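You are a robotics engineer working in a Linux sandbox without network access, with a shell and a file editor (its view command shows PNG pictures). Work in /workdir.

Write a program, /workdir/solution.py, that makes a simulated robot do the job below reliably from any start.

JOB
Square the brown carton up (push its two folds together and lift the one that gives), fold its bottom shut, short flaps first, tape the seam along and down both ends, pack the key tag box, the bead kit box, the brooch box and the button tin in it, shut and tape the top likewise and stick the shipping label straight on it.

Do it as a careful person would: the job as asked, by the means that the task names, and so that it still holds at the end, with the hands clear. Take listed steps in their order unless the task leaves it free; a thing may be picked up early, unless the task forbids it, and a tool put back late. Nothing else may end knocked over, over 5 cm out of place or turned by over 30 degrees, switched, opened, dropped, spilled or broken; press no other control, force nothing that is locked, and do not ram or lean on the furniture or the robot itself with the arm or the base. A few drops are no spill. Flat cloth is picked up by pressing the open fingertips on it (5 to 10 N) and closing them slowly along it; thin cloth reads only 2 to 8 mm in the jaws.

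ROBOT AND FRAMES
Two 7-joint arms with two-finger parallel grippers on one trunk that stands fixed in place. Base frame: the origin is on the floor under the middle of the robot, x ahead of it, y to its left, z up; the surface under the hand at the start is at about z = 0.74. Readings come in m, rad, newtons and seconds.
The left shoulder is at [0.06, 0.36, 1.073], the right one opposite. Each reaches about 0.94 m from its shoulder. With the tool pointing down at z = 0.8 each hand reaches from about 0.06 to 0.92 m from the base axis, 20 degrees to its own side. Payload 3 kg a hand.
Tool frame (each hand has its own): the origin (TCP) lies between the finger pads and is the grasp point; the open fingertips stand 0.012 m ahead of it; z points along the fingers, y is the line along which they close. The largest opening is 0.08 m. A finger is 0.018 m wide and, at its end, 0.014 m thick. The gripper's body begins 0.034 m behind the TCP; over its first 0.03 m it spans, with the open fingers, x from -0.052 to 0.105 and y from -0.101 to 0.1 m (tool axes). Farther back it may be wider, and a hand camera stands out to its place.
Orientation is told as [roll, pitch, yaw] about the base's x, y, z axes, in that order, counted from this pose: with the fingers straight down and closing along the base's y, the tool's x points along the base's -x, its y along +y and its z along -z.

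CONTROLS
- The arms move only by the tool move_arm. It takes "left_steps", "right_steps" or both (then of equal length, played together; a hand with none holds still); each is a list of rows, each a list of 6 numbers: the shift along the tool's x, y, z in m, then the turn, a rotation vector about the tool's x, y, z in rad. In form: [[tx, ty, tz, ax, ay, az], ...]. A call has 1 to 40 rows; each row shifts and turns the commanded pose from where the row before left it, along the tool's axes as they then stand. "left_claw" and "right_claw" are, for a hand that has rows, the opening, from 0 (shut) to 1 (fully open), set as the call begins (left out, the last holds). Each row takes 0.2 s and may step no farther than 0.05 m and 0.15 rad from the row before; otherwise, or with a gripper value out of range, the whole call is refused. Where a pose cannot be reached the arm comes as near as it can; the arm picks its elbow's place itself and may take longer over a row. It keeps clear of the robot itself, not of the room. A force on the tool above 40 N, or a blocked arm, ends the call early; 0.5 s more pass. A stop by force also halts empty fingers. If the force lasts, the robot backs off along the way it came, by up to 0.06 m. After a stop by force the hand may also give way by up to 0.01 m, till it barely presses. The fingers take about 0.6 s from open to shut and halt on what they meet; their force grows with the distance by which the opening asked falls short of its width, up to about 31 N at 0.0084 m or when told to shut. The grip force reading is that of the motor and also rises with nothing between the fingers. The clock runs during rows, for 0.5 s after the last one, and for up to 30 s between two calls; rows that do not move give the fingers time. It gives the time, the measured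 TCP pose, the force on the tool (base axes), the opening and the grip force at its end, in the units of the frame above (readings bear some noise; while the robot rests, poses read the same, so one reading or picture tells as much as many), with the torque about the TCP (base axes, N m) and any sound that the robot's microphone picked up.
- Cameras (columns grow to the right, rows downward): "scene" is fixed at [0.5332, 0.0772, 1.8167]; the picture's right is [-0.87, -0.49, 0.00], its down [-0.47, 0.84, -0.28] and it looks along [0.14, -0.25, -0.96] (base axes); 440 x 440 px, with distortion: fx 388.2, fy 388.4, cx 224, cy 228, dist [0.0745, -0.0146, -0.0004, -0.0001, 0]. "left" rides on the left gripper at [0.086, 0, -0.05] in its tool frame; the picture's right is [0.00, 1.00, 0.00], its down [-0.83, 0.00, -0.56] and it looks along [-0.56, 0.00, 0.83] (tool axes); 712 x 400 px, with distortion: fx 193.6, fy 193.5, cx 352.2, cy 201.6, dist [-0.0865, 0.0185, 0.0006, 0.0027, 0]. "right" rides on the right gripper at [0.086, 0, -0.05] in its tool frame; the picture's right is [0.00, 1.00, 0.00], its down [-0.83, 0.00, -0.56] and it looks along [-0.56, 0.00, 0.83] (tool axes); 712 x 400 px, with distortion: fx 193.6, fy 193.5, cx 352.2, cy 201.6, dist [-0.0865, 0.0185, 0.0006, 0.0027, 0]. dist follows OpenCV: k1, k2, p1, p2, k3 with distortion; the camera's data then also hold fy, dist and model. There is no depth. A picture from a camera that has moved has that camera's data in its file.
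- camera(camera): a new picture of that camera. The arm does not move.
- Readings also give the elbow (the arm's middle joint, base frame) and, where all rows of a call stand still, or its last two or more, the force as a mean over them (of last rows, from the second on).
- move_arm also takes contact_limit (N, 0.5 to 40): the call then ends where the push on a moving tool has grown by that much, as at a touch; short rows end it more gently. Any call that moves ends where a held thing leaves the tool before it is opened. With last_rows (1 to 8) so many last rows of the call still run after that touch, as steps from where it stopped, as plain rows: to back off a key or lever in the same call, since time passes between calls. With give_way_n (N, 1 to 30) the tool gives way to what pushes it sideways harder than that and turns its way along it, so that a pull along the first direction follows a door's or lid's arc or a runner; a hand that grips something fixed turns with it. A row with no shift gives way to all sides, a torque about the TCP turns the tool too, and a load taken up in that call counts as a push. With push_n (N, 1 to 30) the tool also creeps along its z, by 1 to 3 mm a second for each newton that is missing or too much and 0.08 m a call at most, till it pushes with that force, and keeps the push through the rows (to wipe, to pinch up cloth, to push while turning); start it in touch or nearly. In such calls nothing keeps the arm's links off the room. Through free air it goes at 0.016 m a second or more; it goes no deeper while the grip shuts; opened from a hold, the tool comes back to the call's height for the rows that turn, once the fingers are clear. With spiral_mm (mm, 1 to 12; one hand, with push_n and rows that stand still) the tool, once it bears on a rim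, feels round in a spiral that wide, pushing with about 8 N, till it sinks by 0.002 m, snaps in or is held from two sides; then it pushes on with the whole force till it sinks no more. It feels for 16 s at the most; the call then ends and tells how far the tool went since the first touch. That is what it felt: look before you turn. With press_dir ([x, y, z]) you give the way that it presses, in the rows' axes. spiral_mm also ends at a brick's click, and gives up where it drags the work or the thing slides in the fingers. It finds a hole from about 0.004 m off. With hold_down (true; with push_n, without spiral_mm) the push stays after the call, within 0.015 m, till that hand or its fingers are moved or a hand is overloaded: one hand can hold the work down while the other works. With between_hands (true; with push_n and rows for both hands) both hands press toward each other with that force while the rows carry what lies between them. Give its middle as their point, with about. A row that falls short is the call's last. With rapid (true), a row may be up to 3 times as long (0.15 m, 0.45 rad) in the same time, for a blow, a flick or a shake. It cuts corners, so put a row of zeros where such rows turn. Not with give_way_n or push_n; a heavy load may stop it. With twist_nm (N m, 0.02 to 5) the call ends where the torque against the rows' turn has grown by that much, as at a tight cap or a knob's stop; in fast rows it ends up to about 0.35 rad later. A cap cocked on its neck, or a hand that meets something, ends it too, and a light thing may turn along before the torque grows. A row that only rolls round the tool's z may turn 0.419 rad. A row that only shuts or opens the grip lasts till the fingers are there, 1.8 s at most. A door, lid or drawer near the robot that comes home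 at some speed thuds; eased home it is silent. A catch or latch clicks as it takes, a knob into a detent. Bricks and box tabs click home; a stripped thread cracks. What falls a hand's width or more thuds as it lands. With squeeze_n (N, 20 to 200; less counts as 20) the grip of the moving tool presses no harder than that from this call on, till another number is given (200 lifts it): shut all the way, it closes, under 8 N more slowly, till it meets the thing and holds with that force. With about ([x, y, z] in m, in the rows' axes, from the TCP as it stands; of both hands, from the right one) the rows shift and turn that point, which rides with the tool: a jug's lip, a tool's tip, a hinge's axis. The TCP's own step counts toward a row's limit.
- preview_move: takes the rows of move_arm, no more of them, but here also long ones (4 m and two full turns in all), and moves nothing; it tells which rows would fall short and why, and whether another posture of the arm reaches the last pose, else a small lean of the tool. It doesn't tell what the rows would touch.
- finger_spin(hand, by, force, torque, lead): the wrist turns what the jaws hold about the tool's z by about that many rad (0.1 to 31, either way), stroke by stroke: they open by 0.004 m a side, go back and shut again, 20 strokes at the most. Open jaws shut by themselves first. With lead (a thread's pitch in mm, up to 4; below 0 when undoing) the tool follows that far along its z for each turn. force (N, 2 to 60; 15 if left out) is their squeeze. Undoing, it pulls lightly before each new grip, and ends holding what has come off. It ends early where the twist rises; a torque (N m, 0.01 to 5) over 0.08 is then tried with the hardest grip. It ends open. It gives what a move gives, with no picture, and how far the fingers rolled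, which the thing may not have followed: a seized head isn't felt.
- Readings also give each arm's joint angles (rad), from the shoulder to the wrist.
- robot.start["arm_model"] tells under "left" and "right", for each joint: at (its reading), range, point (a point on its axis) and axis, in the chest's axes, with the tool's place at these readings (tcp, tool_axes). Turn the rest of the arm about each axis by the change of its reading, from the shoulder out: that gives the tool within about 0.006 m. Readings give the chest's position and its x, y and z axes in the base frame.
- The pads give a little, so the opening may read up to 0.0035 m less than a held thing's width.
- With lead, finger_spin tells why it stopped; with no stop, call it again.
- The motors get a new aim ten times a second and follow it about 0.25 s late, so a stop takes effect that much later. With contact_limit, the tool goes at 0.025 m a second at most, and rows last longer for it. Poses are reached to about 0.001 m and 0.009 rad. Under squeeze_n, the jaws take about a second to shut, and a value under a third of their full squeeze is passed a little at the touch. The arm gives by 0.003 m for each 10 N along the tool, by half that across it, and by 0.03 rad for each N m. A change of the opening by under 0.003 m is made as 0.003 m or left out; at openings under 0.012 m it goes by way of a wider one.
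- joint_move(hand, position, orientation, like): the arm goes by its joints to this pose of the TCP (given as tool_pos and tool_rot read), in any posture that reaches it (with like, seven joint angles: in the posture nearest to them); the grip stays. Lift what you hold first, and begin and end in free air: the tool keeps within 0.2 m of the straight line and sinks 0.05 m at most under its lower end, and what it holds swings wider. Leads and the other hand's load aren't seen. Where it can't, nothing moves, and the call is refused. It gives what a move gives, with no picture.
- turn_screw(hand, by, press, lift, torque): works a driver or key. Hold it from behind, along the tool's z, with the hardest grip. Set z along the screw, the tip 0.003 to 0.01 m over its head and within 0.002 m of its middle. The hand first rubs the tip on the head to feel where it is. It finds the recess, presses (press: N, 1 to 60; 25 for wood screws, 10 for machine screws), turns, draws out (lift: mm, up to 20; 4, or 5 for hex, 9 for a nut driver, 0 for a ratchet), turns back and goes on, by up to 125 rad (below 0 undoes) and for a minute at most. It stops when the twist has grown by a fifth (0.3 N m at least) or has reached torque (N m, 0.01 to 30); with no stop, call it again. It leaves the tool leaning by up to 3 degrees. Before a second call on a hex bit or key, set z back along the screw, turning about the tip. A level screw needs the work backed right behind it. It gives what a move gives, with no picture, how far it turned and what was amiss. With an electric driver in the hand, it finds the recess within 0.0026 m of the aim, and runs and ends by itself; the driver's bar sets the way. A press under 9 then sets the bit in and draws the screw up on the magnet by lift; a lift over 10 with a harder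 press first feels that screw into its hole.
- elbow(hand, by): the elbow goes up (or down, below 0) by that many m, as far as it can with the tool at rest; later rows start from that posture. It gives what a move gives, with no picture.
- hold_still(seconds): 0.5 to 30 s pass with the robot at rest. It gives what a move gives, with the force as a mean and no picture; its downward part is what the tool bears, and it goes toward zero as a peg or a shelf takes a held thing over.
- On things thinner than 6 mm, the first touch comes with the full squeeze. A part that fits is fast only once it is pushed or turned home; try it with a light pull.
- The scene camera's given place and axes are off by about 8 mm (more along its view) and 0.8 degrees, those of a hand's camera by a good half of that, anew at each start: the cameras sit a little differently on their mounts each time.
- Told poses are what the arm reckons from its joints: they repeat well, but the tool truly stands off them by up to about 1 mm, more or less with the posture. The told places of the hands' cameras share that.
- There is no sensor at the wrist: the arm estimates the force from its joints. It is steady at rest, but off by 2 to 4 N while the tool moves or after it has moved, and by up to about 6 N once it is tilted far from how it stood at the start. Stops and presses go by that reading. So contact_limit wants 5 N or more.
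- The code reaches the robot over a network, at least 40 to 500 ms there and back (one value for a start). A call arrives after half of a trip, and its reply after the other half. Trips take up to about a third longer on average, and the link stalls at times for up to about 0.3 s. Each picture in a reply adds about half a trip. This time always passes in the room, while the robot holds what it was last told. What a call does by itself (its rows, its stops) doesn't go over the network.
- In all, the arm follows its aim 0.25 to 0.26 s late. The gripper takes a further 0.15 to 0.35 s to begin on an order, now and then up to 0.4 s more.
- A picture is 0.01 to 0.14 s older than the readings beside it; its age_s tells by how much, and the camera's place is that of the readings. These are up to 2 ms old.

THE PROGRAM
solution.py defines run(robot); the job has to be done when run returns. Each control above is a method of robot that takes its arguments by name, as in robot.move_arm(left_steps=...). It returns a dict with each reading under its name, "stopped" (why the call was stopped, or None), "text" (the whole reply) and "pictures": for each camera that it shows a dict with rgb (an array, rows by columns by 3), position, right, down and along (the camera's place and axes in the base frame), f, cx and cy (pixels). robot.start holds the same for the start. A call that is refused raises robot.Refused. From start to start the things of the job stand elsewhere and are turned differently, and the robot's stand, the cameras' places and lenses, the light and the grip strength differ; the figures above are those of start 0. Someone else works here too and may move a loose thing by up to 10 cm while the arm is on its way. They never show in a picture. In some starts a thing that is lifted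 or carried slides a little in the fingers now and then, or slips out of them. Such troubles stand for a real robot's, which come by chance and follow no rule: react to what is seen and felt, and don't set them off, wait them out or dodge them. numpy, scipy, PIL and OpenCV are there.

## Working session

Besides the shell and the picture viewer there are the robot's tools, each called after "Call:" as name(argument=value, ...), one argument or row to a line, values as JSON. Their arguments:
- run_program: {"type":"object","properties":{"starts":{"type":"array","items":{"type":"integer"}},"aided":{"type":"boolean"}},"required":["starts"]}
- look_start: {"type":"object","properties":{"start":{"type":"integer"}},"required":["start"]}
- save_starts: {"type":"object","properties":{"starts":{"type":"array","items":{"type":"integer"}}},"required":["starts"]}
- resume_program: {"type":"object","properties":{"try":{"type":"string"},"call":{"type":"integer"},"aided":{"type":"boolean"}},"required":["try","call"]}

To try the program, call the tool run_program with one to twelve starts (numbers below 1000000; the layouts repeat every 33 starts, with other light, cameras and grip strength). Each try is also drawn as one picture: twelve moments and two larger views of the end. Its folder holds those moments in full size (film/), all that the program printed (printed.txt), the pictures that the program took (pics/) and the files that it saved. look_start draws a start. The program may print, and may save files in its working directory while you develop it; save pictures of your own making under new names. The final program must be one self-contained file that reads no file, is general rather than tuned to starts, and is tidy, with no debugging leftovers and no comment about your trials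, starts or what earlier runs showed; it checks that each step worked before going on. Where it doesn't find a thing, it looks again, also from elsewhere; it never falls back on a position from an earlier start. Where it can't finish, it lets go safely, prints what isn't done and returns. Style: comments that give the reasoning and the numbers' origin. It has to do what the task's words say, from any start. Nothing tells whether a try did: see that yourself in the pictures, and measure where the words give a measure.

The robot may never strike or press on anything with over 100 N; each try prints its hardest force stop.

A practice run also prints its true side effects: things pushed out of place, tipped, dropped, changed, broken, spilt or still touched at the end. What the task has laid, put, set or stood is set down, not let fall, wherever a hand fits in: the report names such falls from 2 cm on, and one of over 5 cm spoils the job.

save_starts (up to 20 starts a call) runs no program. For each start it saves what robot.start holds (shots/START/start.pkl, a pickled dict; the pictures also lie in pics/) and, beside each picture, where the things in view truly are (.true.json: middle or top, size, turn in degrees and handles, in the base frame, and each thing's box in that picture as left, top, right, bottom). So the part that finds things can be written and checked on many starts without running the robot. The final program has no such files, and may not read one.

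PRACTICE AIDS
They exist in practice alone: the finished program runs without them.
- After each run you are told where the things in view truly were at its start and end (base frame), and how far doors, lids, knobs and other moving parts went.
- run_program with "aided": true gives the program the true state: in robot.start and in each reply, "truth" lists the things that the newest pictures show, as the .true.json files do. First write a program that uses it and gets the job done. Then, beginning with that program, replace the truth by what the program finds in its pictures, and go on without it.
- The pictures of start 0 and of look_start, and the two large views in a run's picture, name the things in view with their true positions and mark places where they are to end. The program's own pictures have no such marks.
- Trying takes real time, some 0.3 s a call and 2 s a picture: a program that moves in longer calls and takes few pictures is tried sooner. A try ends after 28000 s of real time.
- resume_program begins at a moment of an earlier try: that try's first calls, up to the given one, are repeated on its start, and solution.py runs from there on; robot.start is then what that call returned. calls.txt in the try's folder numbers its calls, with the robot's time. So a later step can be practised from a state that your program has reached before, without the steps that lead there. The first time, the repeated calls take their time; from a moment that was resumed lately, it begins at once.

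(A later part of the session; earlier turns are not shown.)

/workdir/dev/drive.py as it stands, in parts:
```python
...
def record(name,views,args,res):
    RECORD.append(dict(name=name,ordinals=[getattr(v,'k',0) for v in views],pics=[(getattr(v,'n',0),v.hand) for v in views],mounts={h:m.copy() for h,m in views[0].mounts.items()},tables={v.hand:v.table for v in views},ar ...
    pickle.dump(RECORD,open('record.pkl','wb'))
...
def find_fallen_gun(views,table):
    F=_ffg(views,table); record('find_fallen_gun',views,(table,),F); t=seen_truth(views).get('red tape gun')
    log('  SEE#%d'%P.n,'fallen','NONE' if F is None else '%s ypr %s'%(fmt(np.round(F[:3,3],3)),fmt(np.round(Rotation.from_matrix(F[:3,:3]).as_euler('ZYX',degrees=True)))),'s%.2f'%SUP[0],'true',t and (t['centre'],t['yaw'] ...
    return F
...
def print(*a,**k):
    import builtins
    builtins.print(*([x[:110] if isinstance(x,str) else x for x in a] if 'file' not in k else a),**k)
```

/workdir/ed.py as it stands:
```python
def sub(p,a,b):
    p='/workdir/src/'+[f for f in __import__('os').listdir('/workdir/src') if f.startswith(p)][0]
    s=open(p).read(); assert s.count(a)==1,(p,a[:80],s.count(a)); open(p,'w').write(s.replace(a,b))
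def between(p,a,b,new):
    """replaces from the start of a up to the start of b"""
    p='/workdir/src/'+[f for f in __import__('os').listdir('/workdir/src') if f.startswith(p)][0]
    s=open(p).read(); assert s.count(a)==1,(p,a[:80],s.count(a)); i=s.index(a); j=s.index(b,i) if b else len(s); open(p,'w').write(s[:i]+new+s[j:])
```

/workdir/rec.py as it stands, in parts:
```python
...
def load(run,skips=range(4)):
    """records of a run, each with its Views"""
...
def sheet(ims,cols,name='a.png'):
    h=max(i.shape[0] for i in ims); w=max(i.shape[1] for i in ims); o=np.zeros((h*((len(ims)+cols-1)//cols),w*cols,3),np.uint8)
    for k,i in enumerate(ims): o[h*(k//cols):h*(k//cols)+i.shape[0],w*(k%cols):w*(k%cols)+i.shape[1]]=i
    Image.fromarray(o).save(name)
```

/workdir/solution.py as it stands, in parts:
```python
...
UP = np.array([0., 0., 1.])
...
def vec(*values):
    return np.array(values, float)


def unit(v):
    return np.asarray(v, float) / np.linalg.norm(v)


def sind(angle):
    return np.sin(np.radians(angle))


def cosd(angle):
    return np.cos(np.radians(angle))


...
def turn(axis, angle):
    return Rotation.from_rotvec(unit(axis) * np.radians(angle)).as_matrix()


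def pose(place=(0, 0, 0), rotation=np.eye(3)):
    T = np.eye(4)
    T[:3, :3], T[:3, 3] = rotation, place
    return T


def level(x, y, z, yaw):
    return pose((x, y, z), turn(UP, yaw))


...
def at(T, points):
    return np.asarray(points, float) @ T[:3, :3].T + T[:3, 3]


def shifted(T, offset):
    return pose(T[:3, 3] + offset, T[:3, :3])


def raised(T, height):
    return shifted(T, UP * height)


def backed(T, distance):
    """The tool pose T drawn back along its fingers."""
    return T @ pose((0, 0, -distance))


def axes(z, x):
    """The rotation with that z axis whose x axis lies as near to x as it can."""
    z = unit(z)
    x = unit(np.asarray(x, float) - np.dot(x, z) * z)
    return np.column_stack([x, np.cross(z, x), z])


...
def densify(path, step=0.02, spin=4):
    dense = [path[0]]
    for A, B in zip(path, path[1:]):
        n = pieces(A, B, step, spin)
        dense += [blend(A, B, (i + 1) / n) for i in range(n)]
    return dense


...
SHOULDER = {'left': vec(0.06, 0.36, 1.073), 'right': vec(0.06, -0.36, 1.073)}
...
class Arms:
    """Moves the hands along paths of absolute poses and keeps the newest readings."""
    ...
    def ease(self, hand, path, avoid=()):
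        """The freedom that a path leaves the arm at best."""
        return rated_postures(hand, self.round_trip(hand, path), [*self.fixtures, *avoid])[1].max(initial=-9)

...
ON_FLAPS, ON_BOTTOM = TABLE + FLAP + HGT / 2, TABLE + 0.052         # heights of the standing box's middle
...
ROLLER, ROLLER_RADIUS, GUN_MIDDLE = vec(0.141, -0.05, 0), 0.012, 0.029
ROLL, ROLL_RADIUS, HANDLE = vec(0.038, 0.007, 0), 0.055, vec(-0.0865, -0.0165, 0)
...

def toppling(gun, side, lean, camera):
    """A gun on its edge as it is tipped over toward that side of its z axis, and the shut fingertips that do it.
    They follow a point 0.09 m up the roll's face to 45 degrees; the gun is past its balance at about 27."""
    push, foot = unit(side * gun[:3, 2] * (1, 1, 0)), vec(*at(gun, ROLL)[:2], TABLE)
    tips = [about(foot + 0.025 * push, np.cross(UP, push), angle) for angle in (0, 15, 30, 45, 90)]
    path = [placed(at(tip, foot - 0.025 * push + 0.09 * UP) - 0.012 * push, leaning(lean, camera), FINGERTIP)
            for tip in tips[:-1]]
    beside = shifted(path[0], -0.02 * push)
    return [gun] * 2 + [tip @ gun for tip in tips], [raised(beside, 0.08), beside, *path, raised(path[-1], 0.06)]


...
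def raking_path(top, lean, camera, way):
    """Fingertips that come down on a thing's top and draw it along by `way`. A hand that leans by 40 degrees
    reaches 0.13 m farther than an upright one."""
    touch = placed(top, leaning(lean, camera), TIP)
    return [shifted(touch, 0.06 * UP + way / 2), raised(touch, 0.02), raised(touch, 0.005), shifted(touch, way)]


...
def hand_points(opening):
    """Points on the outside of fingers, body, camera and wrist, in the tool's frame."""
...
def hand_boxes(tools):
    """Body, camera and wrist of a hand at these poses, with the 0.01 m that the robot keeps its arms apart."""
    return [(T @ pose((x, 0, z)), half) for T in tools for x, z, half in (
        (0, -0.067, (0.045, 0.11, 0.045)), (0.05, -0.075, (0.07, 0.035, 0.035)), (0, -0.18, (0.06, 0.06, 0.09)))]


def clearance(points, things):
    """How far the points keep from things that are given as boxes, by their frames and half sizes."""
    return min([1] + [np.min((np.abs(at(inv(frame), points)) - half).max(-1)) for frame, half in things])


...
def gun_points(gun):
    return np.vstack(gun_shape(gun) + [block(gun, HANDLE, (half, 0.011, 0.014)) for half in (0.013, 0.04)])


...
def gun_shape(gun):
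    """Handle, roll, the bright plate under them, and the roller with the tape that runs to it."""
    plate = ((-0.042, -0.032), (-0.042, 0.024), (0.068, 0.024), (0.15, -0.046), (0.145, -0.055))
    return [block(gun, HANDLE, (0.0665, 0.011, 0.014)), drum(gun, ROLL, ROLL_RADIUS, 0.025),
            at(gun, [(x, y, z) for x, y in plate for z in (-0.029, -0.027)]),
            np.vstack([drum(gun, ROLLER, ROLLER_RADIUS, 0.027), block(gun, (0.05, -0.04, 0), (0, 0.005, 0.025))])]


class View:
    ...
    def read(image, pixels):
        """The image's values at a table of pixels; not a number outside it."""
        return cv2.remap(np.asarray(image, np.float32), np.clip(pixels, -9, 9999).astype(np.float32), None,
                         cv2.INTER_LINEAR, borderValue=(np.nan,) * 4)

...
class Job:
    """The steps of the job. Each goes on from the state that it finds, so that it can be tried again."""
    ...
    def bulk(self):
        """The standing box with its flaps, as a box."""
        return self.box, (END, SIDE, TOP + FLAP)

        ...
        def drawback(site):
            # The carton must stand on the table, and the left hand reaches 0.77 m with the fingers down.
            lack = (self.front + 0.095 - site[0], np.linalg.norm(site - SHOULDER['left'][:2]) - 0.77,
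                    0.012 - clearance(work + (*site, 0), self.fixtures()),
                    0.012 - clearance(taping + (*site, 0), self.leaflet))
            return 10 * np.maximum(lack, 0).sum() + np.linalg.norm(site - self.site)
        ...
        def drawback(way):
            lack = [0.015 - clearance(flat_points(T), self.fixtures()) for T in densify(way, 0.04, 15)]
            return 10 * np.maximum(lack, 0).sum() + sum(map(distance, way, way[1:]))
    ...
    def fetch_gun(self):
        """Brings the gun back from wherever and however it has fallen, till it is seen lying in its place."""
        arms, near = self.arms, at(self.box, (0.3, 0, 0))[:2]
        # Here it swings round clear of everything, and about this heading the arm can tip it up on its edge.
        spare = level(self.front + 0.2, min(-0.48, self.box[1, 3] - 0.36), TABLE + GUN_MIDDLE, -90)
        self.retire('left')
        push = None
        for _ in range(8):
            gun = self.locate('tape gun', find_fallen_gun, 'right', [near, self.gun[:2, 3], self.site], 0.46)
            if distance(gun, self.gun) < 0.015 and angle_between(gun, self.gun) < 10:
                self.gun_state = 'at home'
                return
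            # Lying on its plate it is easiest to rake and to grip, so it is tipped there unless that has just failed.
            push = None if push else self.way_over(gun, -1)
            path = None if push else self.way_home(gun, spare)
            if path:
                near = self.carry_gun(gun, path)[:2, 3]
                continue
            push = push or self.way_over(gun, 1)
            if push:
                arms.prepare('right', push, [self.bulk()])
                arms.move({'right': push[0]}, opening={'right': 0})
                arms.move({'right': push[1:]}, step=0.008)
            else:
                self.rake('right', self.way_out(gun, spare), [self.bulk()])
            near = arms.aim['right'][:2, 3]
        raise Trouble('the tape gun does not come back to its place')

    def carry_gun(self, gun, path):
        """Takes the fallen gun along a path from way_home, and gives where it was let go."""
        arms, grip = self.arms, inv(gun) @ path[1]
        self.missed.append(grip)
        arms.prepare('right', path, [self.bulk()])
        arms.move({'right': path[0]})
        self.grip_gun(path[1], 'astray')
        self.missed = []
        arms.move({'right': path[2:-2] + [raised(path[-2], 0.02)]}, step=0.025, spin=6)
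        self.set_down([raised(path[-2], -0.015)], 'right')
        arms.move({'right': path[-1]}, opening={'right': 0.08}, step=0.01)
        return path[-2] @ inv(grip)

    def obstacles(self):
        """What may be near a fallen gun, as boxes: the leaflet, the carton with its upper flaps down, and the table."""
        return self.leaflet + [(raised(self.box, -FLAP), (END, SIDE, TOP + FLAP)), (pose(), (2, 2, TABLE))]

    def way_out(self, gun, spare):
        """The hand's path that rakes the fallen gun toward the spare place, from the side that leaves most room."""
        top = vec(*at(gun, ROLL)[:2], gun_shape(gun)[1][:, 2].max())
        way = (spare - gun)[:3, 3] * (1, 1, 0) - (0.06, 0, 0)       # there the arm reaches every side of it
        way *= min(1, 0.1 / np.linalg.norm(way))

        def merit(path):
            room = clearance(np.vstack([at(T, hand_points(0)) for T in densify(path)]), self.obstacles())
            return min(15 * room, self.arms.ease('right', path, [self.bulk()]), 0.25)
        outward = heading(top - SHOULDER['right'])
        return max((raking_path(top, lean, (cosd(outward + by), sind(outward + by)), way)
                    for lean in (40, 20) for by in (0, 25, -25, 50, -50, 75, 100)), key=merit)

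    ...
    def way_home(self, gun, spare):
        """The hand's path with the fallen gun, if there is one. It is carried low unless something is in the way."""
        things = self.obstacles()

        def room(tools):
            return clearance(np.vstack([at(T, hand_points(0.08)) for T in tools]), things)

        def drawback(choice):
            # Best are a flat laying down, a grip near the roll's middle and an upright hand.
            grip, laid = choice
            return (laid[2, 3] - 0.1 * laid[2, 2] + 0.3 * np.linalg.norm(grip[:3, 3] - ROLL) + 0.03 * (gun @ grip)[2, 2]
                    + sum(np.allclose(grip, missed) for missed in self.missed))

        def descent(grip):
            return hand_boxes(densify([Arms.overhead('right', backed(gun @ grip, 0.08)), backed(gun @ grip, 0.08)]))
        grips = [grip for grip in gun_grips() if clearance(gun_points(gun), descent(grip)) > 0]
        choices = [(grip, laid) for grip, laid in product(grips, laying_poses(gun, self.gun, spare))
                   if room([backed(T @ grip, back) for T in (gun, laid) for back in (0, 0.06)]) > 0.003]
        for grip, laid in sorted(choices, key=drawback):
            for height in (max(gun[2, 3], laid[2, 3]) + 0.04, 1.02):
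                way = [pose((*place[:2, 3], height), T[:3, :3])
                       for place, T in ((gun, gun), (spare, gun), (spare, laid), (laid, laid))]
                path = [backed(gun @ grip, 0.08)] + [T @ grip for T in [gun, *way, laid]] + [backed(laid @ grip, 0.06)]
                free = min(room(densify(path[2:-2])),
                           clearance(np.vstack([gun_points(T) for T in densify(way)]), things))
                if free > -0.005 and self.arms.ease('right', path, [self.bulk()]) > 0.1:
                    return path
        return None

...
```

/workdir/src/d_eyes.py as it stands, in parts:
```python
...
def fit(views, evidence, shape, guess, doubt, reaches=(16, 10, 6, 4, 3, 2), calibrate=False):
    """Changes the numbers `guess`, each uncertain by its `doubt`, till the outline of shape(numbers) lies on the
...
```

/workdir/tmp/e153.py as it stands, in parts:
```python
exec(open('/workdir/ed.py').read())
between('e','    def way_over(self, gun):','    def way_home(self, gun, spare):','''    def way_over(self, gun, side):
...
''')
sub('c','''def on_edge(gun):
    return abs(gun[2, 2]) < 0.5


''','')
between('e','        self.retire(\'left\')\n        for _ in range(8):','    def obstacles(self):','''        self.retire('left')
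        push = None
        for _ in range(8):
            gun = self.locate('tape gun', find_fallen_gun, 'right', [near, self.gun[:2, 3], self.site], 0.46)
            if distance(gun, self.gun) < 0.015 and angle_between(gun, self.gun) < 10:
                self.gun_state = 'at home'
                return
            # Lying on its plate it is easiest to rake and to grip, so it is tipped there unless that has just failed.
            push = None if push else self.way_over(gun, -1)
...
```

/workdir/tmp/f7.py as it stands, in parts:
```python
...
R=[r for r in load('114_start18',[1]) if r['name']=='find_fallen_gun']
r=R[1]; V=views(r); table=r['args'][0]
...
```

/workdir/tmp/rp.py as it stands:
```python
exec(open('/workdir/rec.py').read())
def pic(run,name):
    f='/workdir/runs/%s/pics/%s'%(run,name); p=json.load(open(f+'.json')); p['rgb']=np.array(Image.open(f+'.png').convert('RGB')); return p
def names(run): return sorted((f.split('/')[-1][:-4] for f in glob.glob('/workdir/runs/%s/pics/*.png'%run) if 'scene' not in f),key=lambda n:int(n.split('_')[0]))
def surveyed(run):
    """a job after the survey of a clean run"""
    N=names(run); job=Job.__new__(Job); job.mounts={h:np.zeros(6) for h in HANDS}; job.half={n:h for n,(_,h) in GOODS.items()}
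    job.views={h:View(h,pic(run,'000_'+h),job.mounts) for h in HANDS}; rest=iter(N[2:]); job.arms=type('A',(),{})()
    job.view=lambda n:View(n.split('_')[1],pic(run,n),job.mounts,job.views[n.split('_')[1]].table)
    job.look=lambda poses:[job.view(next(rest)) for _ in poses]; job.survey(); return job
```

```bash
cd /workdir; cat > tmp/e154.py <<'E'
exec(open('/workdir/ed.py').read())
between('e','    def way_out(self, gun, spare):','        def drawback(choice):\n            # Best are a flat','''    def room(self, tools, opening=0.08):
        """How far the right hand keeps from those obstacles at these poses."""
        return clearance(np.vstack([at(T, hand_points(opening)) for T in tools]), self.obstacles())

    def way_out(self, gun, spare):
        """The hand's path that rakes the fallen gun toward the spare place, from the side that leaves most room.
        If the roll's middle is out of reach, the fingertips come down nearer to its rim."""
        top = vec(*at(gun, ROLL)[:2], gun_shape(gun)[1][:, 2].max())
        way = (spare - gun)[:3, 3] * (1, 1, 0) - (0.06, 0, 0)       # there the arm reaches every side of it
        way *= min(1, 0.1 / np.linalg.norm(way))

        def merit(path):
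            return min(15 * self.room(densify(path), 0), self.arms.ease('right', path, [self.bulk()]), 0.25)
        out = unit((top - SHOULDER['right']) * (1, 1, 0))
        return max((raking_path(top - nearer * out, lean, (turn(UP, by) @ out)[:2], way)
                    for lean, nearer in ((40, 0), (20, 0), (55, 0.035)) for by in (0, 25, -25, 50, -50, 75, 100)),
                   key=merit)

    def way_over(self, gun, side):
        """The hand's path that tips the gun over to that side of its z axis, if it stands on its edge and there
        is room for it within the rake's reach."""
        def merit(choice):
            guns, path = choice
            room = min(self.room(densify(path), 0), clearance(gun_points(raised(guns[-1], 0.03)), self.obstacles()),
                       0.9 - stretch(guns[-1]),
                       *(0.012 + clearance(gun_points(T), hand_boxes([tool])) for T, tool in zip(guns, path)))
            return room if room < 0 else min(20 * room, self.arms.ease('right', path, [self.bulk()]), 0.3)
        if not on_edge(gun):
            return None
        best = max((toppling(gun, side, lean, (cosd(way), sind(way)))
                    for lean in range(0, 61, 15) for way in range(0, 360, 15)), key=merit)
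        return best[1] if merit(best) > 0.03 else None

    def way_nearer(self, gun, spare):
        """The hand's path with a gun that has rolled far off on its edge: its roller stands up, to draw it back by."""
        if on_edge(gun) and stretch(gun) > 0.8:
            way = 0.13 * unit((spare - gun)[:3, 3] * (1, 1, 0))
            tools = [gun @ level(*ROLLER, angle) @ pose(rotation=axes((1, 0, 0), (0, side, 0)))
                     for angle in range(0, 360, 15) for side in (-1, 1)]
            for T in sorted(tools, key=lambda T: T[2, 2]):
                path = [backed(T, 0.08), T, raised(T, 0.03), shifted(T, way), backed(shifted(T, way), 0.06)]
                if (min(self.room(densify(path)), clearance(gun_points(gun), hand_boxes([T]))) > 0.003
                        and self.arms.ease('right', path, [self.bulk()]) > 0.1):
                    return path
        return None

    def way_home(self, gun, spare):
        """The hand's path with the fallen gun, if there is one. It is carried low unless something is in the way."""
''')
sub('e','if room([backed(T @ grip, back)','if self.room([backed(T @ grip, back)')
sub('e','''free = min(room(densify(path[2:-2])),
                           clearance(np.vstack([gun_points(T) for T in densify(way)]), things))''','''free = min(self.room(densify(path[2:-2])),
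                           clearance(np.vstack([gun_points(T) for T in densify(way)]), self.obstacles()))''')
sub('e','path = None if push else self.way_home(gun, spare)','path = None if push else self.way_home(gun, spare) or self.way_nearer(gun, spare)')
sub('e','Takes the fallen gun along a path from way_home, and gives','Grips the fallen gun at the second pose of the path, takes it along, and gives')
sub('c','''def toppling(gun, side, lean, camera):
    """A gun on its edge as it is tipped over toward that side of its z axis, and the shut fingertips that do it.
    They follow a point 0.09 m up the roll's face to 45 degrees; the gun is past its balance at about 27."""''','''def on_edge(gun):
    return abs(gun[2, 2]) < 0.5


def stretch(gun):
    """How far out from the right shoulder the gun's roll is."""
    return np.linalg.norm((at(gun, ROLL) - SHOULDER['right'])[:2])


def toppling(gun, side, lean, camera):
    """A gun on its edge as it is tipped over toward that side of its z axis, and the shut fingertips that do it.
    They follow a point 0.09 m up the roll's face to 45 degrees. The gun is past its balance at about 27, and
    slides on by 0.05 m."""''')
sub('c','''    return [gun] * 2 + [tip @ gun for tip in tips], [raised(beside, 0.08), beside, *path, raised(path[-1], 0.06)]''','''    return ([gun, gun, *(tip @ gun for tip in tips[:-1]), shifted(tips[-1] @ gun, 0.05 * push)],
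            [raised(beside, 0.08), beside, *path, raised(path[-1], 0.06)])''')
E
python3 tmp/e154.py; grep -n "stretch" src/*.py; cat src/*.py > solution.py; awk 'length>120{print FILENAME": "FNR}' src/*.py
cat > tmp/g154.py <<'E'
import os; os.environ['OMP_NUM_THREADS']=os.environ['OPENBLAS_NUM_THREADS']='1'
exec(open('/workdir/tmp/rp.py').read())
import time
job=Job.__new__(Job); job.arms=A=Arms.__new__(Arms); A.fixtures=[]; job.missed=[]; job.leaflet=[]
def G(x,y,z,*e): return pose((x,y,z),Rotation.from_euler('ZYX',e,degrees=True).as_matrix())
def show(F): return '%s %s'%(np.round(F[:3,3],3),np.round(Rotation.from_matrix(F[:3,:3]).as_euler('ZYX',degrees=True)))
job.box=level(0.63,-0.15,ON_FLAPS,-53); spare=level(0.715,-0.51,0.769,-90)
if sys.argv[1]=='a':
  for g in (G(0.925,-0.427,0.789,154,-20,-93),G(0.857,-0.324,0.789,167,-20,-93),G(0.8,-0.527,0.789,-137,-21,-90),G(0.793,-0.504,0.789,-118,-21,-90),G(0.953,-0.3,0.789,171,-21,-90),G(1.008,-0.373,0.789,160,-21,-90),G(0.863,-0.493,0.789,93,-21,-90),G(0.716,-0.509,0.829,-73,49,-88),G(0.706,-0.447,0.829,-26,49,-88)):
    t=time.time(); p=job.way_over(g,-1); q=job.way_nearer(g,spare); b=job.way_over(g,1)
    print(show(g),'%.0fs'%(time.time()-t),'plate',p and np.round(p[0][:3,2],2),'pull',q and np.round(q[0][:3,2],2),'back',b and np.round(b[0][:3,2],2),'%.3f'%stretch(toppling(g,-1,0,(1,0))[0][-1]),flush=True)
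else:
  for x in (0.93,0.96,0.98,1.0,1.02):
    g=G(x+0.027,-0.3,0.769,135,0,0); t=time.time(); p=job.way_out(g,spare); print('%.3f'%stretch(g),np.round(p[0][:3,2],2),'%.2f %.3f'%(A.ease('right',p,[job.bulk()]),job.room(densify(p),0)),'%.0fs'%(time.time()-t),flush=True)
E
python3 tmp/g154.py a & python3 tmp/g154.py b > tmp/b.txt; wait; cat tmp/b.txt
```

```text
src/c_poses.py:171:def stretch(gun):
src/d_eyes.py:140:        stretch = np.lib.stride_tricks.sliding_window_view(profile, 6, 1)
src/d_eyes.py:141:        inner, here, after, outer = stretch[..., :3].max(2), stretch[..., 2], stretch[..., 3], stretch[..., 3:].min(2)
src/e_job.py:269:            # Where the left hand would have to stretch, both go toward it, as far as they stay on the carton.
src/e_job.py:270:            stretch = (SHOULDER['left'] - at(level(*flat[:3, 3], first), (-DRAG_REACH, 0, 0))) * (1, 1, 0)
src/e_job.py:272:            aside = np.clip(max(0, np.linalg.norm(stretch) - 0.7) * unit(stretch) @ flat[:3, :3], -room, room)
src/e_job.py:814:                       0.9 - stretch(guns[-1]),
src/e_job.py:825:        if on_edge(gun) and stretch(gun) > 0.8:
src/e_job.py:918:            # It rises over the flaps, and toward the robot where the hand would have to stretch. It goes down
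[ 0.925 -0.427  0.789] [154. -20. -93.] 5s plate [ 0.35  0.61 -0.71] pull [-0.06  0.08 -0.99] back None 0.893
[ 0.857 -0.324  0.789] [167. -20. -93.] 4s plate [ 0.    0.71 -0.71] pull None back [-0. -0. -1.] 0.810
[ 0.8   -0.527  0.789] [-137.  -21.  -90.] 4s plate [ 0.22  0.13 -0.97] pull None back [ 0.  0. -1.] 0.630
[ 0.793 -0.504  0.789] [-118.  -21.  -90.] 4s plate [ 0.18  0.18 -0.97] pull None back [ 0.  0. -1.] 0.611
[ 0.953 -0.3    0.789] [171. -21. -90.] 5s plate [ 0.43  0.75 -0.5 ] pull [ 0.15 -0.02 -0.99] back None 0.898
[ 1.008 -0.373  0.789] [160. -21. -90.] 4s plate None pull None back None 0.965
[ 0.863 -0.493  0.789] [ 93. -21. -90.] 4s plate None pull None back None 0.936
[ 0.716 -0.509  0.829] [-73.  49. -88.] 4s plate [ 0. -0. -1.] pull None back [ 0.61  0.35 -0.71] 0.573
[ 0.706 -0.447  0.829] [-26.  49. -88.] 3s plate [-0.43 -0.25 -0.87] pull None back [ 0.    0.5  -0.87] 0.639
0.869 [ 0.47  0.67 -0.57] 0.33 0.051 1s
0.899 [ 0.47  0.67 -0.57] 0.26 0.051 1s
0.919 [ 0.71  0.41 -0.57] -0.03 0.051 1s
0.939 [ 0.77 -0.28 -0.57] -1.15 -0.009 1s
0.959 [ 0.77 -0.28 -0.57] -5.11 -0.009 1s
```

```bash
cd /workdir; sed -i 's/def stretch(gun)/def remoteness(gun)/' src/c_poses.py; sed -i 's/stretch(guns\[-1\])/remoteness(guns[-1])/; s/stretch(gun) > 0.8/remoteness(gun) > 0.8/' src/e_job.py; cat src/*.py > solution.py; cat > tmp/g155.py <<'E'
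exec(open('/workdir/tmp/g154.py').read().split("if sys.argv")[0])
for gun in (G(1.008,-0.373,0.789,160,-21,-90),G(0.863,-0.493,0.789,93,-21,-90)):
    way = 0.13 * unit((spare - gun)[:3, 3] * (1, 1, 0)); print(np.round(at(gun,ROLLER),3))
    for angle in range(0,360,15):
      for side in (-1,1):
        T=gun @ level(*ROLLER, angle) @ pose(rotation=axes((1, 0, 0), (0, side, 0)))
        path = [backed(T, 0.08), T, raised(T, 0.03), shifted(T, way), backed(shifted(T, way), 0.06)]
        if T[2,2]<-0.1: print(np.round(T[:3,2],2),np.round(T[:3,0],2),'%.3f %.3f %.2f %.2f'%(job.room(densify(path)), clearance(gun_points(gun), hand_boxes([T])),A.ease('right',path,[job.bulk()]),A.ease('right',path[:3],[job.bulk()])))
E
python3 tmp/g155.py
```

```text
[ 0.901 -0.334  0.886]
[-0.93  0.34 -0.16] [-0.15  0.05  0.99] 0.102 0.001 -9.00 -9.00
[-0.93  0.34 -0.16] [ 0.15 -0.05 -0.99] 0.049 -0.010 -9.00 -9.00
[-0.86  0.31 -0.41] [-0.38  0.14  0.91] 0.117 0.010 -9.00 -9.00
[-0.86  0.31 -0.41] [ 0.38 -0.14 -0.91] 0.076 -0.010 -9.00 -9.00
[-0.73  0.27 -0.63] [-0.59  0.22  0.78] 0.121 0.010 -9.00 -9.00
[-0.73  0.27 -0.63] [ 0.59 -0.22 -0.78] 0.103 -0.010 -9.00 -9.00
[-0.55  0.2  -0.81] [-0.76  0.28  0.59] 0.110 0.010 -9.00 -9.00
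[-0.55  0.2  -0.81] [ 0.76 -0.28 -0.59] 0.110 0.010 -9.00 -9.00
[-0.34  0.12 -0.93] [-0.88  0.32  0.36] 0.093 0.010 -9.00 -9.00
[-0.34  0.12 -0.93] [ 0.88 -0.32 -0.36] 0.101 0.010 -9.00 -9.00
[-0.1   0.04 -0.99] [-0.93  0.34  0.1 ] 0.071 0.010 -9.00 -9.00
[-0.1   0.04 -0.99] [ 0.93 -0.34 -0.1 ] 0.092 0.010 -9.00 -9.00
[ 0.15 -0.05 -0.99] [-0.93  0.34 -0.16] 0.053 0.010 -4.31 -3.13
[ 0.15 -0.05 -0.99] [ 0.93 -0.34  0.16] 0.076 0.010 -4.21 -2.80
[ 0.38 -0.14 -0.91] [-0.86  0.31 -0.41] 0.033 0.010 0.03 0.03
[ 0.38 -0.14 -0.91] [ 0.86 -0.31  0.41] 0.057 0.010 0.03 0.03
[ 0.59 -0.22 -0.78] [-0.73  0.27 -0.63] 0.015 0.010 -0.06 -0.06
[ 0.59 -0.22 -0.78] [ 0.73 -0.27  0.63] 0.040 0.010 -0.07 -0.07
[ 0.76 -0.28 -0.59] [-0.55  0.2  -0.81] 0.017 0.010 -0.06 0.08
[ 0.76 -0.28 -0.59] [ 0.55 -0.2   0.81] 0.018 0.010 0.08 0.07
[ 0.88 -0.32 -0.36] [-0.34  0.12 -0.93] -0.006 0.010 -0.01 0.02
[ 0.88 -0.32 -0.36] [ 0.34 -0.12  0.93] -0.006 0.010 0.11 0.11
[ 0.93 -0.34 -0.1 ] [-0.1   0.04 -0.99] -0.040 0.010 -0.14 -0.15
[ 0.93 -0.34 -0.1 ] [ 0.1  -0.04  0.99] -0.040 0.010 -0.15 -0.16
[ 0.857 -0.379  0.886]
[-0.05  0.99 -0.16] [-0.01  0.16  0.99] 0.099 0.001 -9.00 -9.00
[-0.05  0.99 -0.16] [ 0.01 -0.16 -0.99] 0.049 -0.010 -9.00 -9.00
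[-0.05  0.91 -0.41] [-0.02  0.41  0.91] 0.098 0.010 -9.00 -9.00
[-0.05  0.91 -0.41] [ 0.02 -0.41 -0.91] 0.076 -0.010 -9.00 -9.00
[-0.04  0.78 -0.63] [-0.03  0.63  0.78] 0.090 0.010 -9.00 -9.00
[-0.04  0.78 -0.63] [ 0.03 -0.63 -0.78] 0.090 -0.010 -9.00 -9.00
[-0.03  0.59 -0.81] [-0.04  0.81  0.59] 0.080 0.010 -9.00 -9.00
[-0.03  0.59 -0.81] [ 0.04 -0.81 -0.59] 0.080 0.010 -9.00 -9.00
[-0.02  0.36 -0.93] [-0.05  0.93  0.36] 0.065 0.010 -2.23 -1.96
[-0.02  0.36 -0.93] [ 0.05 -0.93 -0.36] 0.070 0.010 -2.57 -1.93
[-0.01  0.1  -0.99] [-0.05  0.99  0.1 ] 0.048 0.010 -2.15 -0.17
[-0.01  0.1  -0.99] [ 0.05 -0.99 -0.1 ] 0.061 0.010 -2.11 -0.15
[ 0.01 -0.16 -0.99] [-0.05  0.99 -0.16] 0.027 0.010 -1.00 0.12
[ 0.01 -0.16 -0.99] [ 0.05 -0.99  0.16] 0.049 0.010 -1.01 0.12
[ 0.02 -0.41 -0.91] [-0.05  0.91 -0.41] 0.011 0.010 -0.83 0.09
[ 0.02 -0.41 -0.91] [ 0.05 -0.91  0.41] 0.040 0.010 -0.82 0.08
[ 0.03 -0.63 -0.78] [-0.04  0.78 -0.63] -0.004 0.010 -1.17 -0.14
[ 0.03 -0.63 -0.78] [ 0.04 -0.78  0.63] 0.024 0.010 -1.17 -0.14
[ 0.04 -0.81 -0.59] [-0.03  0.59 -0.81] -0.018 0.010 -3.44 -1.32
[ 0.04 -0.81 -0.59] [ 0.03 -0.59  0.81] 0.011 0.010 -3.44 -1.32
[ 0.05 -0.93 -0.36] [-0.02  0.36 -0.93] -0.013 0.010 -9.00 -9.00
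[ 0.05 -0.93 -0.36] [ 0.02 -0.36  0.93] -0.013 0.010 -9.00 -9.00
[ 0.05 -0.99 -0.1 ] [-0.01  0.1  -0.99] -0.047 0.010 -9.00 -9.00
[ 0.05 -0.99 -0.1 ] [ 0.01 -0.1   0.99] -0.047 0.010 -9.00 -9.00
```

```bash
cd /workdir; cat > tmp/e155.py <<'E'
exec(open('/workdir/ed.py').read())
between('e','        if on_edge(gun) and remoteness(gun) > 0.8:','    def way_home(self, gun, spare):','''        def merit(path):
            room = min(self.room(densify(path)), clearance(gun_points(gun), hand_boxes(path[1:2])))
            return min(20 * room, self.arms.ease('right', path, [self.bulk()]))
        if not on_edge(gun) or remoteness(gun) < 0.8:
            return None
        way = 0.13 * unit((spare - gun)[:3, 3] * (1, 1, 0))
        tools = [gun @ level(*ROLLER, angle) @ pose(rotation=axes((1, 0, 0), (0, side, 0)))
                 for angle in range(0, 360, 10) for side in (-1, 1)]
        best = max(([backed(T, 0.08), T, raised(T, 0.03), shifted(T, way), backed(shifted(T, way), 0.06)]
                    for T in tools if T[2, 2] < 0), key=merit)
        return best if merit(best) > 0 else None

''')
E
python3 tmp/e155.py; cat src/*.py > solution.py; awk 'length>120{print FILENAME": "FNR}' src/*.py; sed -i 's/stretch(/remoteness(/' tmp/g154.py; python3 tmp/g154.py a & (cd tmp; python3 world.py 1 10 1 22 2>&1 | tail -3); wait; sed -n '/def fetch_gun/,/def bend_near/p' src/e_job.py; cp -r src old/src_153
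```

```text
    found = find_good(views, self.table, name, self.half[name], self.goods[name])
TypeError: play.<locals>.<lambda>() takes 4 positional arguments but 5 were given

[ 0.925 -0.427  0.789] [154. -20. -93.] 6s plate [ 0.35  0.61 -0.71] pull [ 0.7  -0.32 -0.64] back None 0.893
[ 0.857 -0.324  0.789] [167. -20. -93.] 4s plate [ 0.    0.71 -0.71] pull None back [-0. -0. -1.] 0.810
[ 0.8   -0.527  0.789] [-137.  -21.  -90.] 4s plate [ 0.22  0.13 -0.97] pull None back [ 0.  0. -1.] 0.630
[ 0.793 -0.504  0.789] [-118.  -21.  -90.] 4s plate [ 0.18  0.18 -0.97] pull None back [ 0.  0. -1.] 0.611
[ 0.953 -0.3    0.789] [171. -21. -90.] 6s plate [ 0.43  0.75 -0.5 ] pull [-0.02  0.   -1.  ] back None 0.898
[ 1.008 -0.373  0.789] [160. -21. -90.] 5s plate None pull [ 0.81 -0.29 -0.52] back None 0.965
[ 0.863 -0.493  0.789] [ 93. -21. -90.] 4s plate None pull None back None 0.936
[ 0.716 -0.509  0.829] [-73.  49. -88.] 4s plate [ 0. -0. -1.] pull None back [ 0.61  0.35 -0.71] 0.573
[ 0.706 -0.447  0.829] [-26.  49. -88.] 3s plate [-0.43 -0.25 -0.87] pull None back [ 0.    0.5  -0.87] 0.639
    def fetch_gun(self):
        """Brings the gun back from wherever and however it has fallen, till it is seen lying in its place."""
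        arms, near = self.arms, at(self.box, (0.3, 0, 0))[:2]
        # Here it swings round clear of everything, and about this heading the arm can tip it up on its edge.
        spare = level(self.front + 0.2, min(-0.48, self.box[1, 3] - 0.36), TABLE + GUN_MIDDLE, -90)
        self.retire('left')
        push = None
        for _ in range(8):
            gun = self.locate('tape gun', find_fallen_gun, 'right', [near, self.gun[:2, 3], self.site], 0.46)
            if distance(gun, self.gun) < 0.015 and angle_between(gun, self.gun) < 10:
                self.gun_state = 'at home'
                return
            # Lying on its plate it is easiest to rake and to grip, so it is tipped there unless that has just failed.
            push = None if push else self.way_over(gun, -1)
            path = None if push else self.way_home(gun, spare) or self.way_nearer(gun, spare)
            if path:
                near = self.carry_gun(gun, path)[:2, 3]
                continue
            push = push or self.way_over(gun, 1)
            if push:
                arms.prepare('right', push, [self.bulk()])
                arms.move({'right': push[0]}, opening={'right': 0})
                arms.move({'right': push[1:]}, step=0.008)
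            else:
                self.rake('right', self.way_out(gun, spare), [self.bulk()])
            near = arms.aim['right'][:2, 3]
        raise Trouble('the tape gun does not come back to its place')

    def carry_gun(self, gun, path):
        """Grips the fallen gun at the second pose of the path, takes it along, and gives where it was let go."""
        arms, grip = self.arms, inv(gun) @ path[1]
        self.missed.append(grip)
        arms.prepare('right', path, [self.bulk()])
        arms.move({'right': path[0]})
        self.grip_gun(path[1], 'astray')
        self.missed = []
        arms.move({'right': path[2:-2] + [raised(path[-2], 0.02)]}, step=0.025, spin=6)
        self.set_down([raised(path[-2], -0.015)], 'right')
        arms.move({'right': path[-1]}, opening={'right': 0.08}, step=0.01)
        return path[-2] @ inv(grip)

    def obstacles(self):
        """What may be near a fallen gun, as boxes: the leaflet, the carton with its upper flaps down, and the table."""
        return self.leaflet + [(raised(self.box, -FLAP), (END, SIDE, TOP + FLAP)), (pose(), (2, 2, TABLE))]

    def room(self, tools, opening=0.08):
        """How far the right hand keeps from those obstacles at these poses."""
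        return clearance(np.vstack([at(T, hand_points(opening)) for T in tools]), self.obstacles())

    def way_out(self, gun, spare):
        """The hand's path that rakes the fallen gun toward the spare place, from the side that leaves most room.
        If the roll's middle is out of reach, the fingertips come down nearer to its rim."""
        top = vec(*at(gun, ROLL)[:2], gun_shape(gun)[1][:, 2].max())
        way = (spare - gun)[:3, 3] * (1, 1, 0) - (0.06, 0, 0)       # there the arm reaches every side of it
        way *= min(1, 0.1 / np.linalg.norm(way))

        def merit(path):
            return min(15 * self.room(densify(path), 0), self.arms.ease('right', path, [self.bulk()]), 0.25)
        out = unit((top - SHOULDER['right']) * (1, 1, 0))
        return max((raking_path(top - nearer * out, lean, (turn(UP, by) @ out)[:2], way)
                    for lean, nearer in ((40, 0), (20, 0), (55, 0.035)) for by in (0, 25, -25, 50, -50, 75, 100)),
                   key=merit)

    def way_over(self, gun, side):
        """The hand's path that tips the gun over to that side of its z axis, if it stands on its edge and there
        is room for it within the rake's reach."""
        def merit(choice):
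            guns, path = choice
            room = min(self.room(densify(path), 0), clearance(gun_points(raised(guns[-1], 0.03)), self.obstacles()),
                       0.9 - remoteness(guns[-1]),
                       *(0.012 + clearance(gun_points(T), hand_boxes([tool])) for T, tool in zip(guns, path)))
            return room if room < 0 else min(20 * room, self.arms.ease('right', path, [self.bulk()]), 0.3)
        if not on_edge(gun):
            return None
        best = max((toppling(gun, side, lean, (cosd(way), sind(way)))
                    for lean in range(0, 61, 15) for way in range(0, 360, 15)), key=merit)
        return best[1] if merit(best) > 0.03 else None

    def way_nearer(self, gun, spare):
        """The hand's path with a gun that has rolled far off on its edge: its roller stands up, to draw it back by."""
        def merit(path):
            room = min(self.room(densify(path)), clearance(gun_points(gun), hand_boxes(path[1:2])))
            return min(20 * room, self.arms.ease('right', path, [self.bulk()]))
        if not on_edge(gun) or remoteness(gun) < 0.8:
            return None
        way = 0.13 * unit((spare - gun)[:3, 3] * (1, 1, 0))
        tools = [gun @ level(*ROLLER, angle) @ pose(rotation=axes((1, 0, 0), (0, side, 0)))
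                 for angle in range(0, 360, 10) for side in (-1, 1)]
        best = max(([backed(T, 0.08), T, raised(T, 0.03), shifted(T, way), backed(shifted(T, way), 0.06)]
                    for T in tools if T[2, 2] < 0), key=merit)
        return best if merit(best) > 0 else None

    def way_home(self, gun, spare):
        """The hand's path with the fallen gun, if there is one. It is carried low unless something is in the way."""
        def drawback(choice):
            # Best are a flat laying down, a grip near the roll's middle and an upright hand.
            grip, laid = choice
            return (laid[2, 3] - 0.1 * laid[2, 2] + 0.3 * np.linalg.norm(grip[:3, 3] - ROLL) + 0.03 * (gun @ grip)[2, 2]
                    + sum(np.allclose(grip, missed) for missed in self.missed))

        def descent(grip):
            return hand_boxes(densify([Arms.overhead('right', backed(gun @ grip, 0.08)), backed(gun @ grip, 0.08)]))
        grips = [grip for grip in gun_grips() if clearance(gun_points(gun), descent(grip)) > 0]
        choices = [(grip, laid) for grip, laid in product(grips, laying_poses(gun, self.gun, spare))
                   if self.room([backed(T @ grip, back) for T in (gun, laid) for back in (0, 0.06)]) > 0.003]
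        for grip, laid in sorted(choices, key=drawback):
            for height in (max(gun[2, 3], laid[2, 3]) + 0.04, 1.02):
                way = [pose((*place[:2, 3], height), T[:3, :3])
                       for place, T in ((gun, gun), (spare, gun), (spare, laid), (laid, laid))]
                path = [backed(gun @ grip, 0.08)] + [T @ grip for T in [gun, *way, laid]] + [backed(laid @ grip, 0.06)]
                free = min(self.room(densify(path[2:-2])),
                           clearance(np.vstack([gun_points(T) for T in densify(way)]), self.obstacles()))
                if free > -0.005 and self.arms.ease('right', path, [self.bulk()]) > 0.1:
                    return path
        return None

    # ------------------------------------------------------------ packing

    def bend_near_flap(self, there, back, opening):
```

```bash
cd /workdir; grep -n "find_good'\]\|find_good *=" tmp/world.py | cut -c1-220; cat > tmp/g156.py <<'E'
exec(open('/workdir/tmp/g154.py').read().split("if sys.argv")[0])
for home,box,sp in ((level(0.809,-0.617,0.769,30.6),(0.63,-0.15),(0.715,-0.51)),(level(0.843,-0.467,0.769,12.3),(0.63,-0.1),(0.715,-0.48))):
    job.gun=home; job.box=level(*box,ON_FLAPS,-53); spare=level(*sp,0.769,-90); out=[]
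    for yaw in range(-180,180,30):
        p=job.way_home(level(sp[0]-0.04,sp[1]+0.02,0.769,yaw),spare); out.append((yaw,p is not None))
    print(out,flush=True)
E
timeout 200 python3 tmp/g156.py > tmp/b.txt &
cat > tmp/g157.py <<'E'
import os; os.environ['OMP_NUM_THREADS']=os.environ['OPENBLAS_NUM_THREADS']='1'
exec(open('/workdir/tmp/rp.py').read())
from PIL import ImageDraw
_bf=best_fit; LAST=[]
def best_fit(views,evidence,shape,guesses,doubt):
    tried = sorted([fit(views, evidence, shape, guess, doubt, (16, 8, 4, 2)) for guess in guesses],key=lambda r:-r[1]); LAST[:]=tried
    return fit(views, evidence, shape, tried[0][0], doubt, (4, 3, 2))
ims=[]
for run in ('152_start22','152_start28'):
    job=surveyed(run); N=names(run); R=[r for r in pickle.load(open('/workdir/runs/%s/record.pkl'%run,'rb')) if r['name']=='find_fallen_gun' and r['res'] is None][0]
    ns=[N[2+k] for k in R['ordinals']]; V=[job.view(n) for n in ns]; print(ns,find_fallen_gun(V,job.table) is not None)
    for n,s in LAST[:8]: print('   ',np.round(n,3).tolist(),'%.2f'%s)
    ims+=[pic(run,n)['rgb'] for n in ns]
sheet(ims,3,'/workdir/tmp/o.png')
E
python3 tmp/g157.py; wait; cat tmp/b.txt
```

```text
50:    find_good=lambda v,t,n,h:job.goods[n]; find_gun=lambda v,t:job.gun; find_label=lambda v,t:job.label; on_feeder=lambda *a:False; on_box=lambda *a:True; find_stuck_label=lambda v,g:g
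['054_right', '058_right', '062_right'] False
    [0.61, 0.056, 0.787, 76.594, 34.005, 196.363] 0.48
    [0.609, 0.056, 0.788, 75.965, 34.081, 196.907] 0.48
    [0.596, -0.528, 0.779, 351.26, 3.069, 4.808] 0.47
    [0.596, -0.528, 0.779, 351.298, 3.122, 5.1] 0.46
    [0.596, -0.528, 0.779, 351.269, 3.047, 364.647] 0.46
    [0.632, 0.081, 0.772, 83.087, 39.261, 211.399] 0.46
    [0.597, -0.524, 0.785, 351.215, 1.859, 345.041] 0.39
    [0.622, 0.038, 0.786, 94.017, 25.041, 205.337] 0.38
['066_right', '070_right', '073_right'] False
    [0.718, 0.112, 0.773, 64.108, 26.278, 4.071] 0.55
    [0.707, 0.11, 0.779, 71.831, 25.531, 8.543] 0.52
    [0.633, -0.499, 0.777, 3.165, 0.442, 4.094] 0.51
    [0.634, -0.498, 0.775, 3.159, 0.501, 10.015] 0.45
    [0.715, 0.115, 0.766, 96.33, 24.72, 175.558] 0.37
    [0.632, -0.499, 0.777, 2.575, -1.146, 72.046] 0.35
    [0.632, -0.498, 0.774, 2.326, 4.492, 301.512] 0.35
    [0.633, -0.498, 0.774, 2.251, 4.476, 301.568] 0.35
[(-180, True), (-150, True), (-120, True), (-90, True), (-60, True), (-30, True), (0, True), (30, True), (60, True), (90, True), (120, True), (150, True)]
[(-180, True), (-150, True), (-120, True), (-90, True), (-60, True), (-30, True), (0, True), (30, True), (60, True), (90, True), (120, True), (150, True)]
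```

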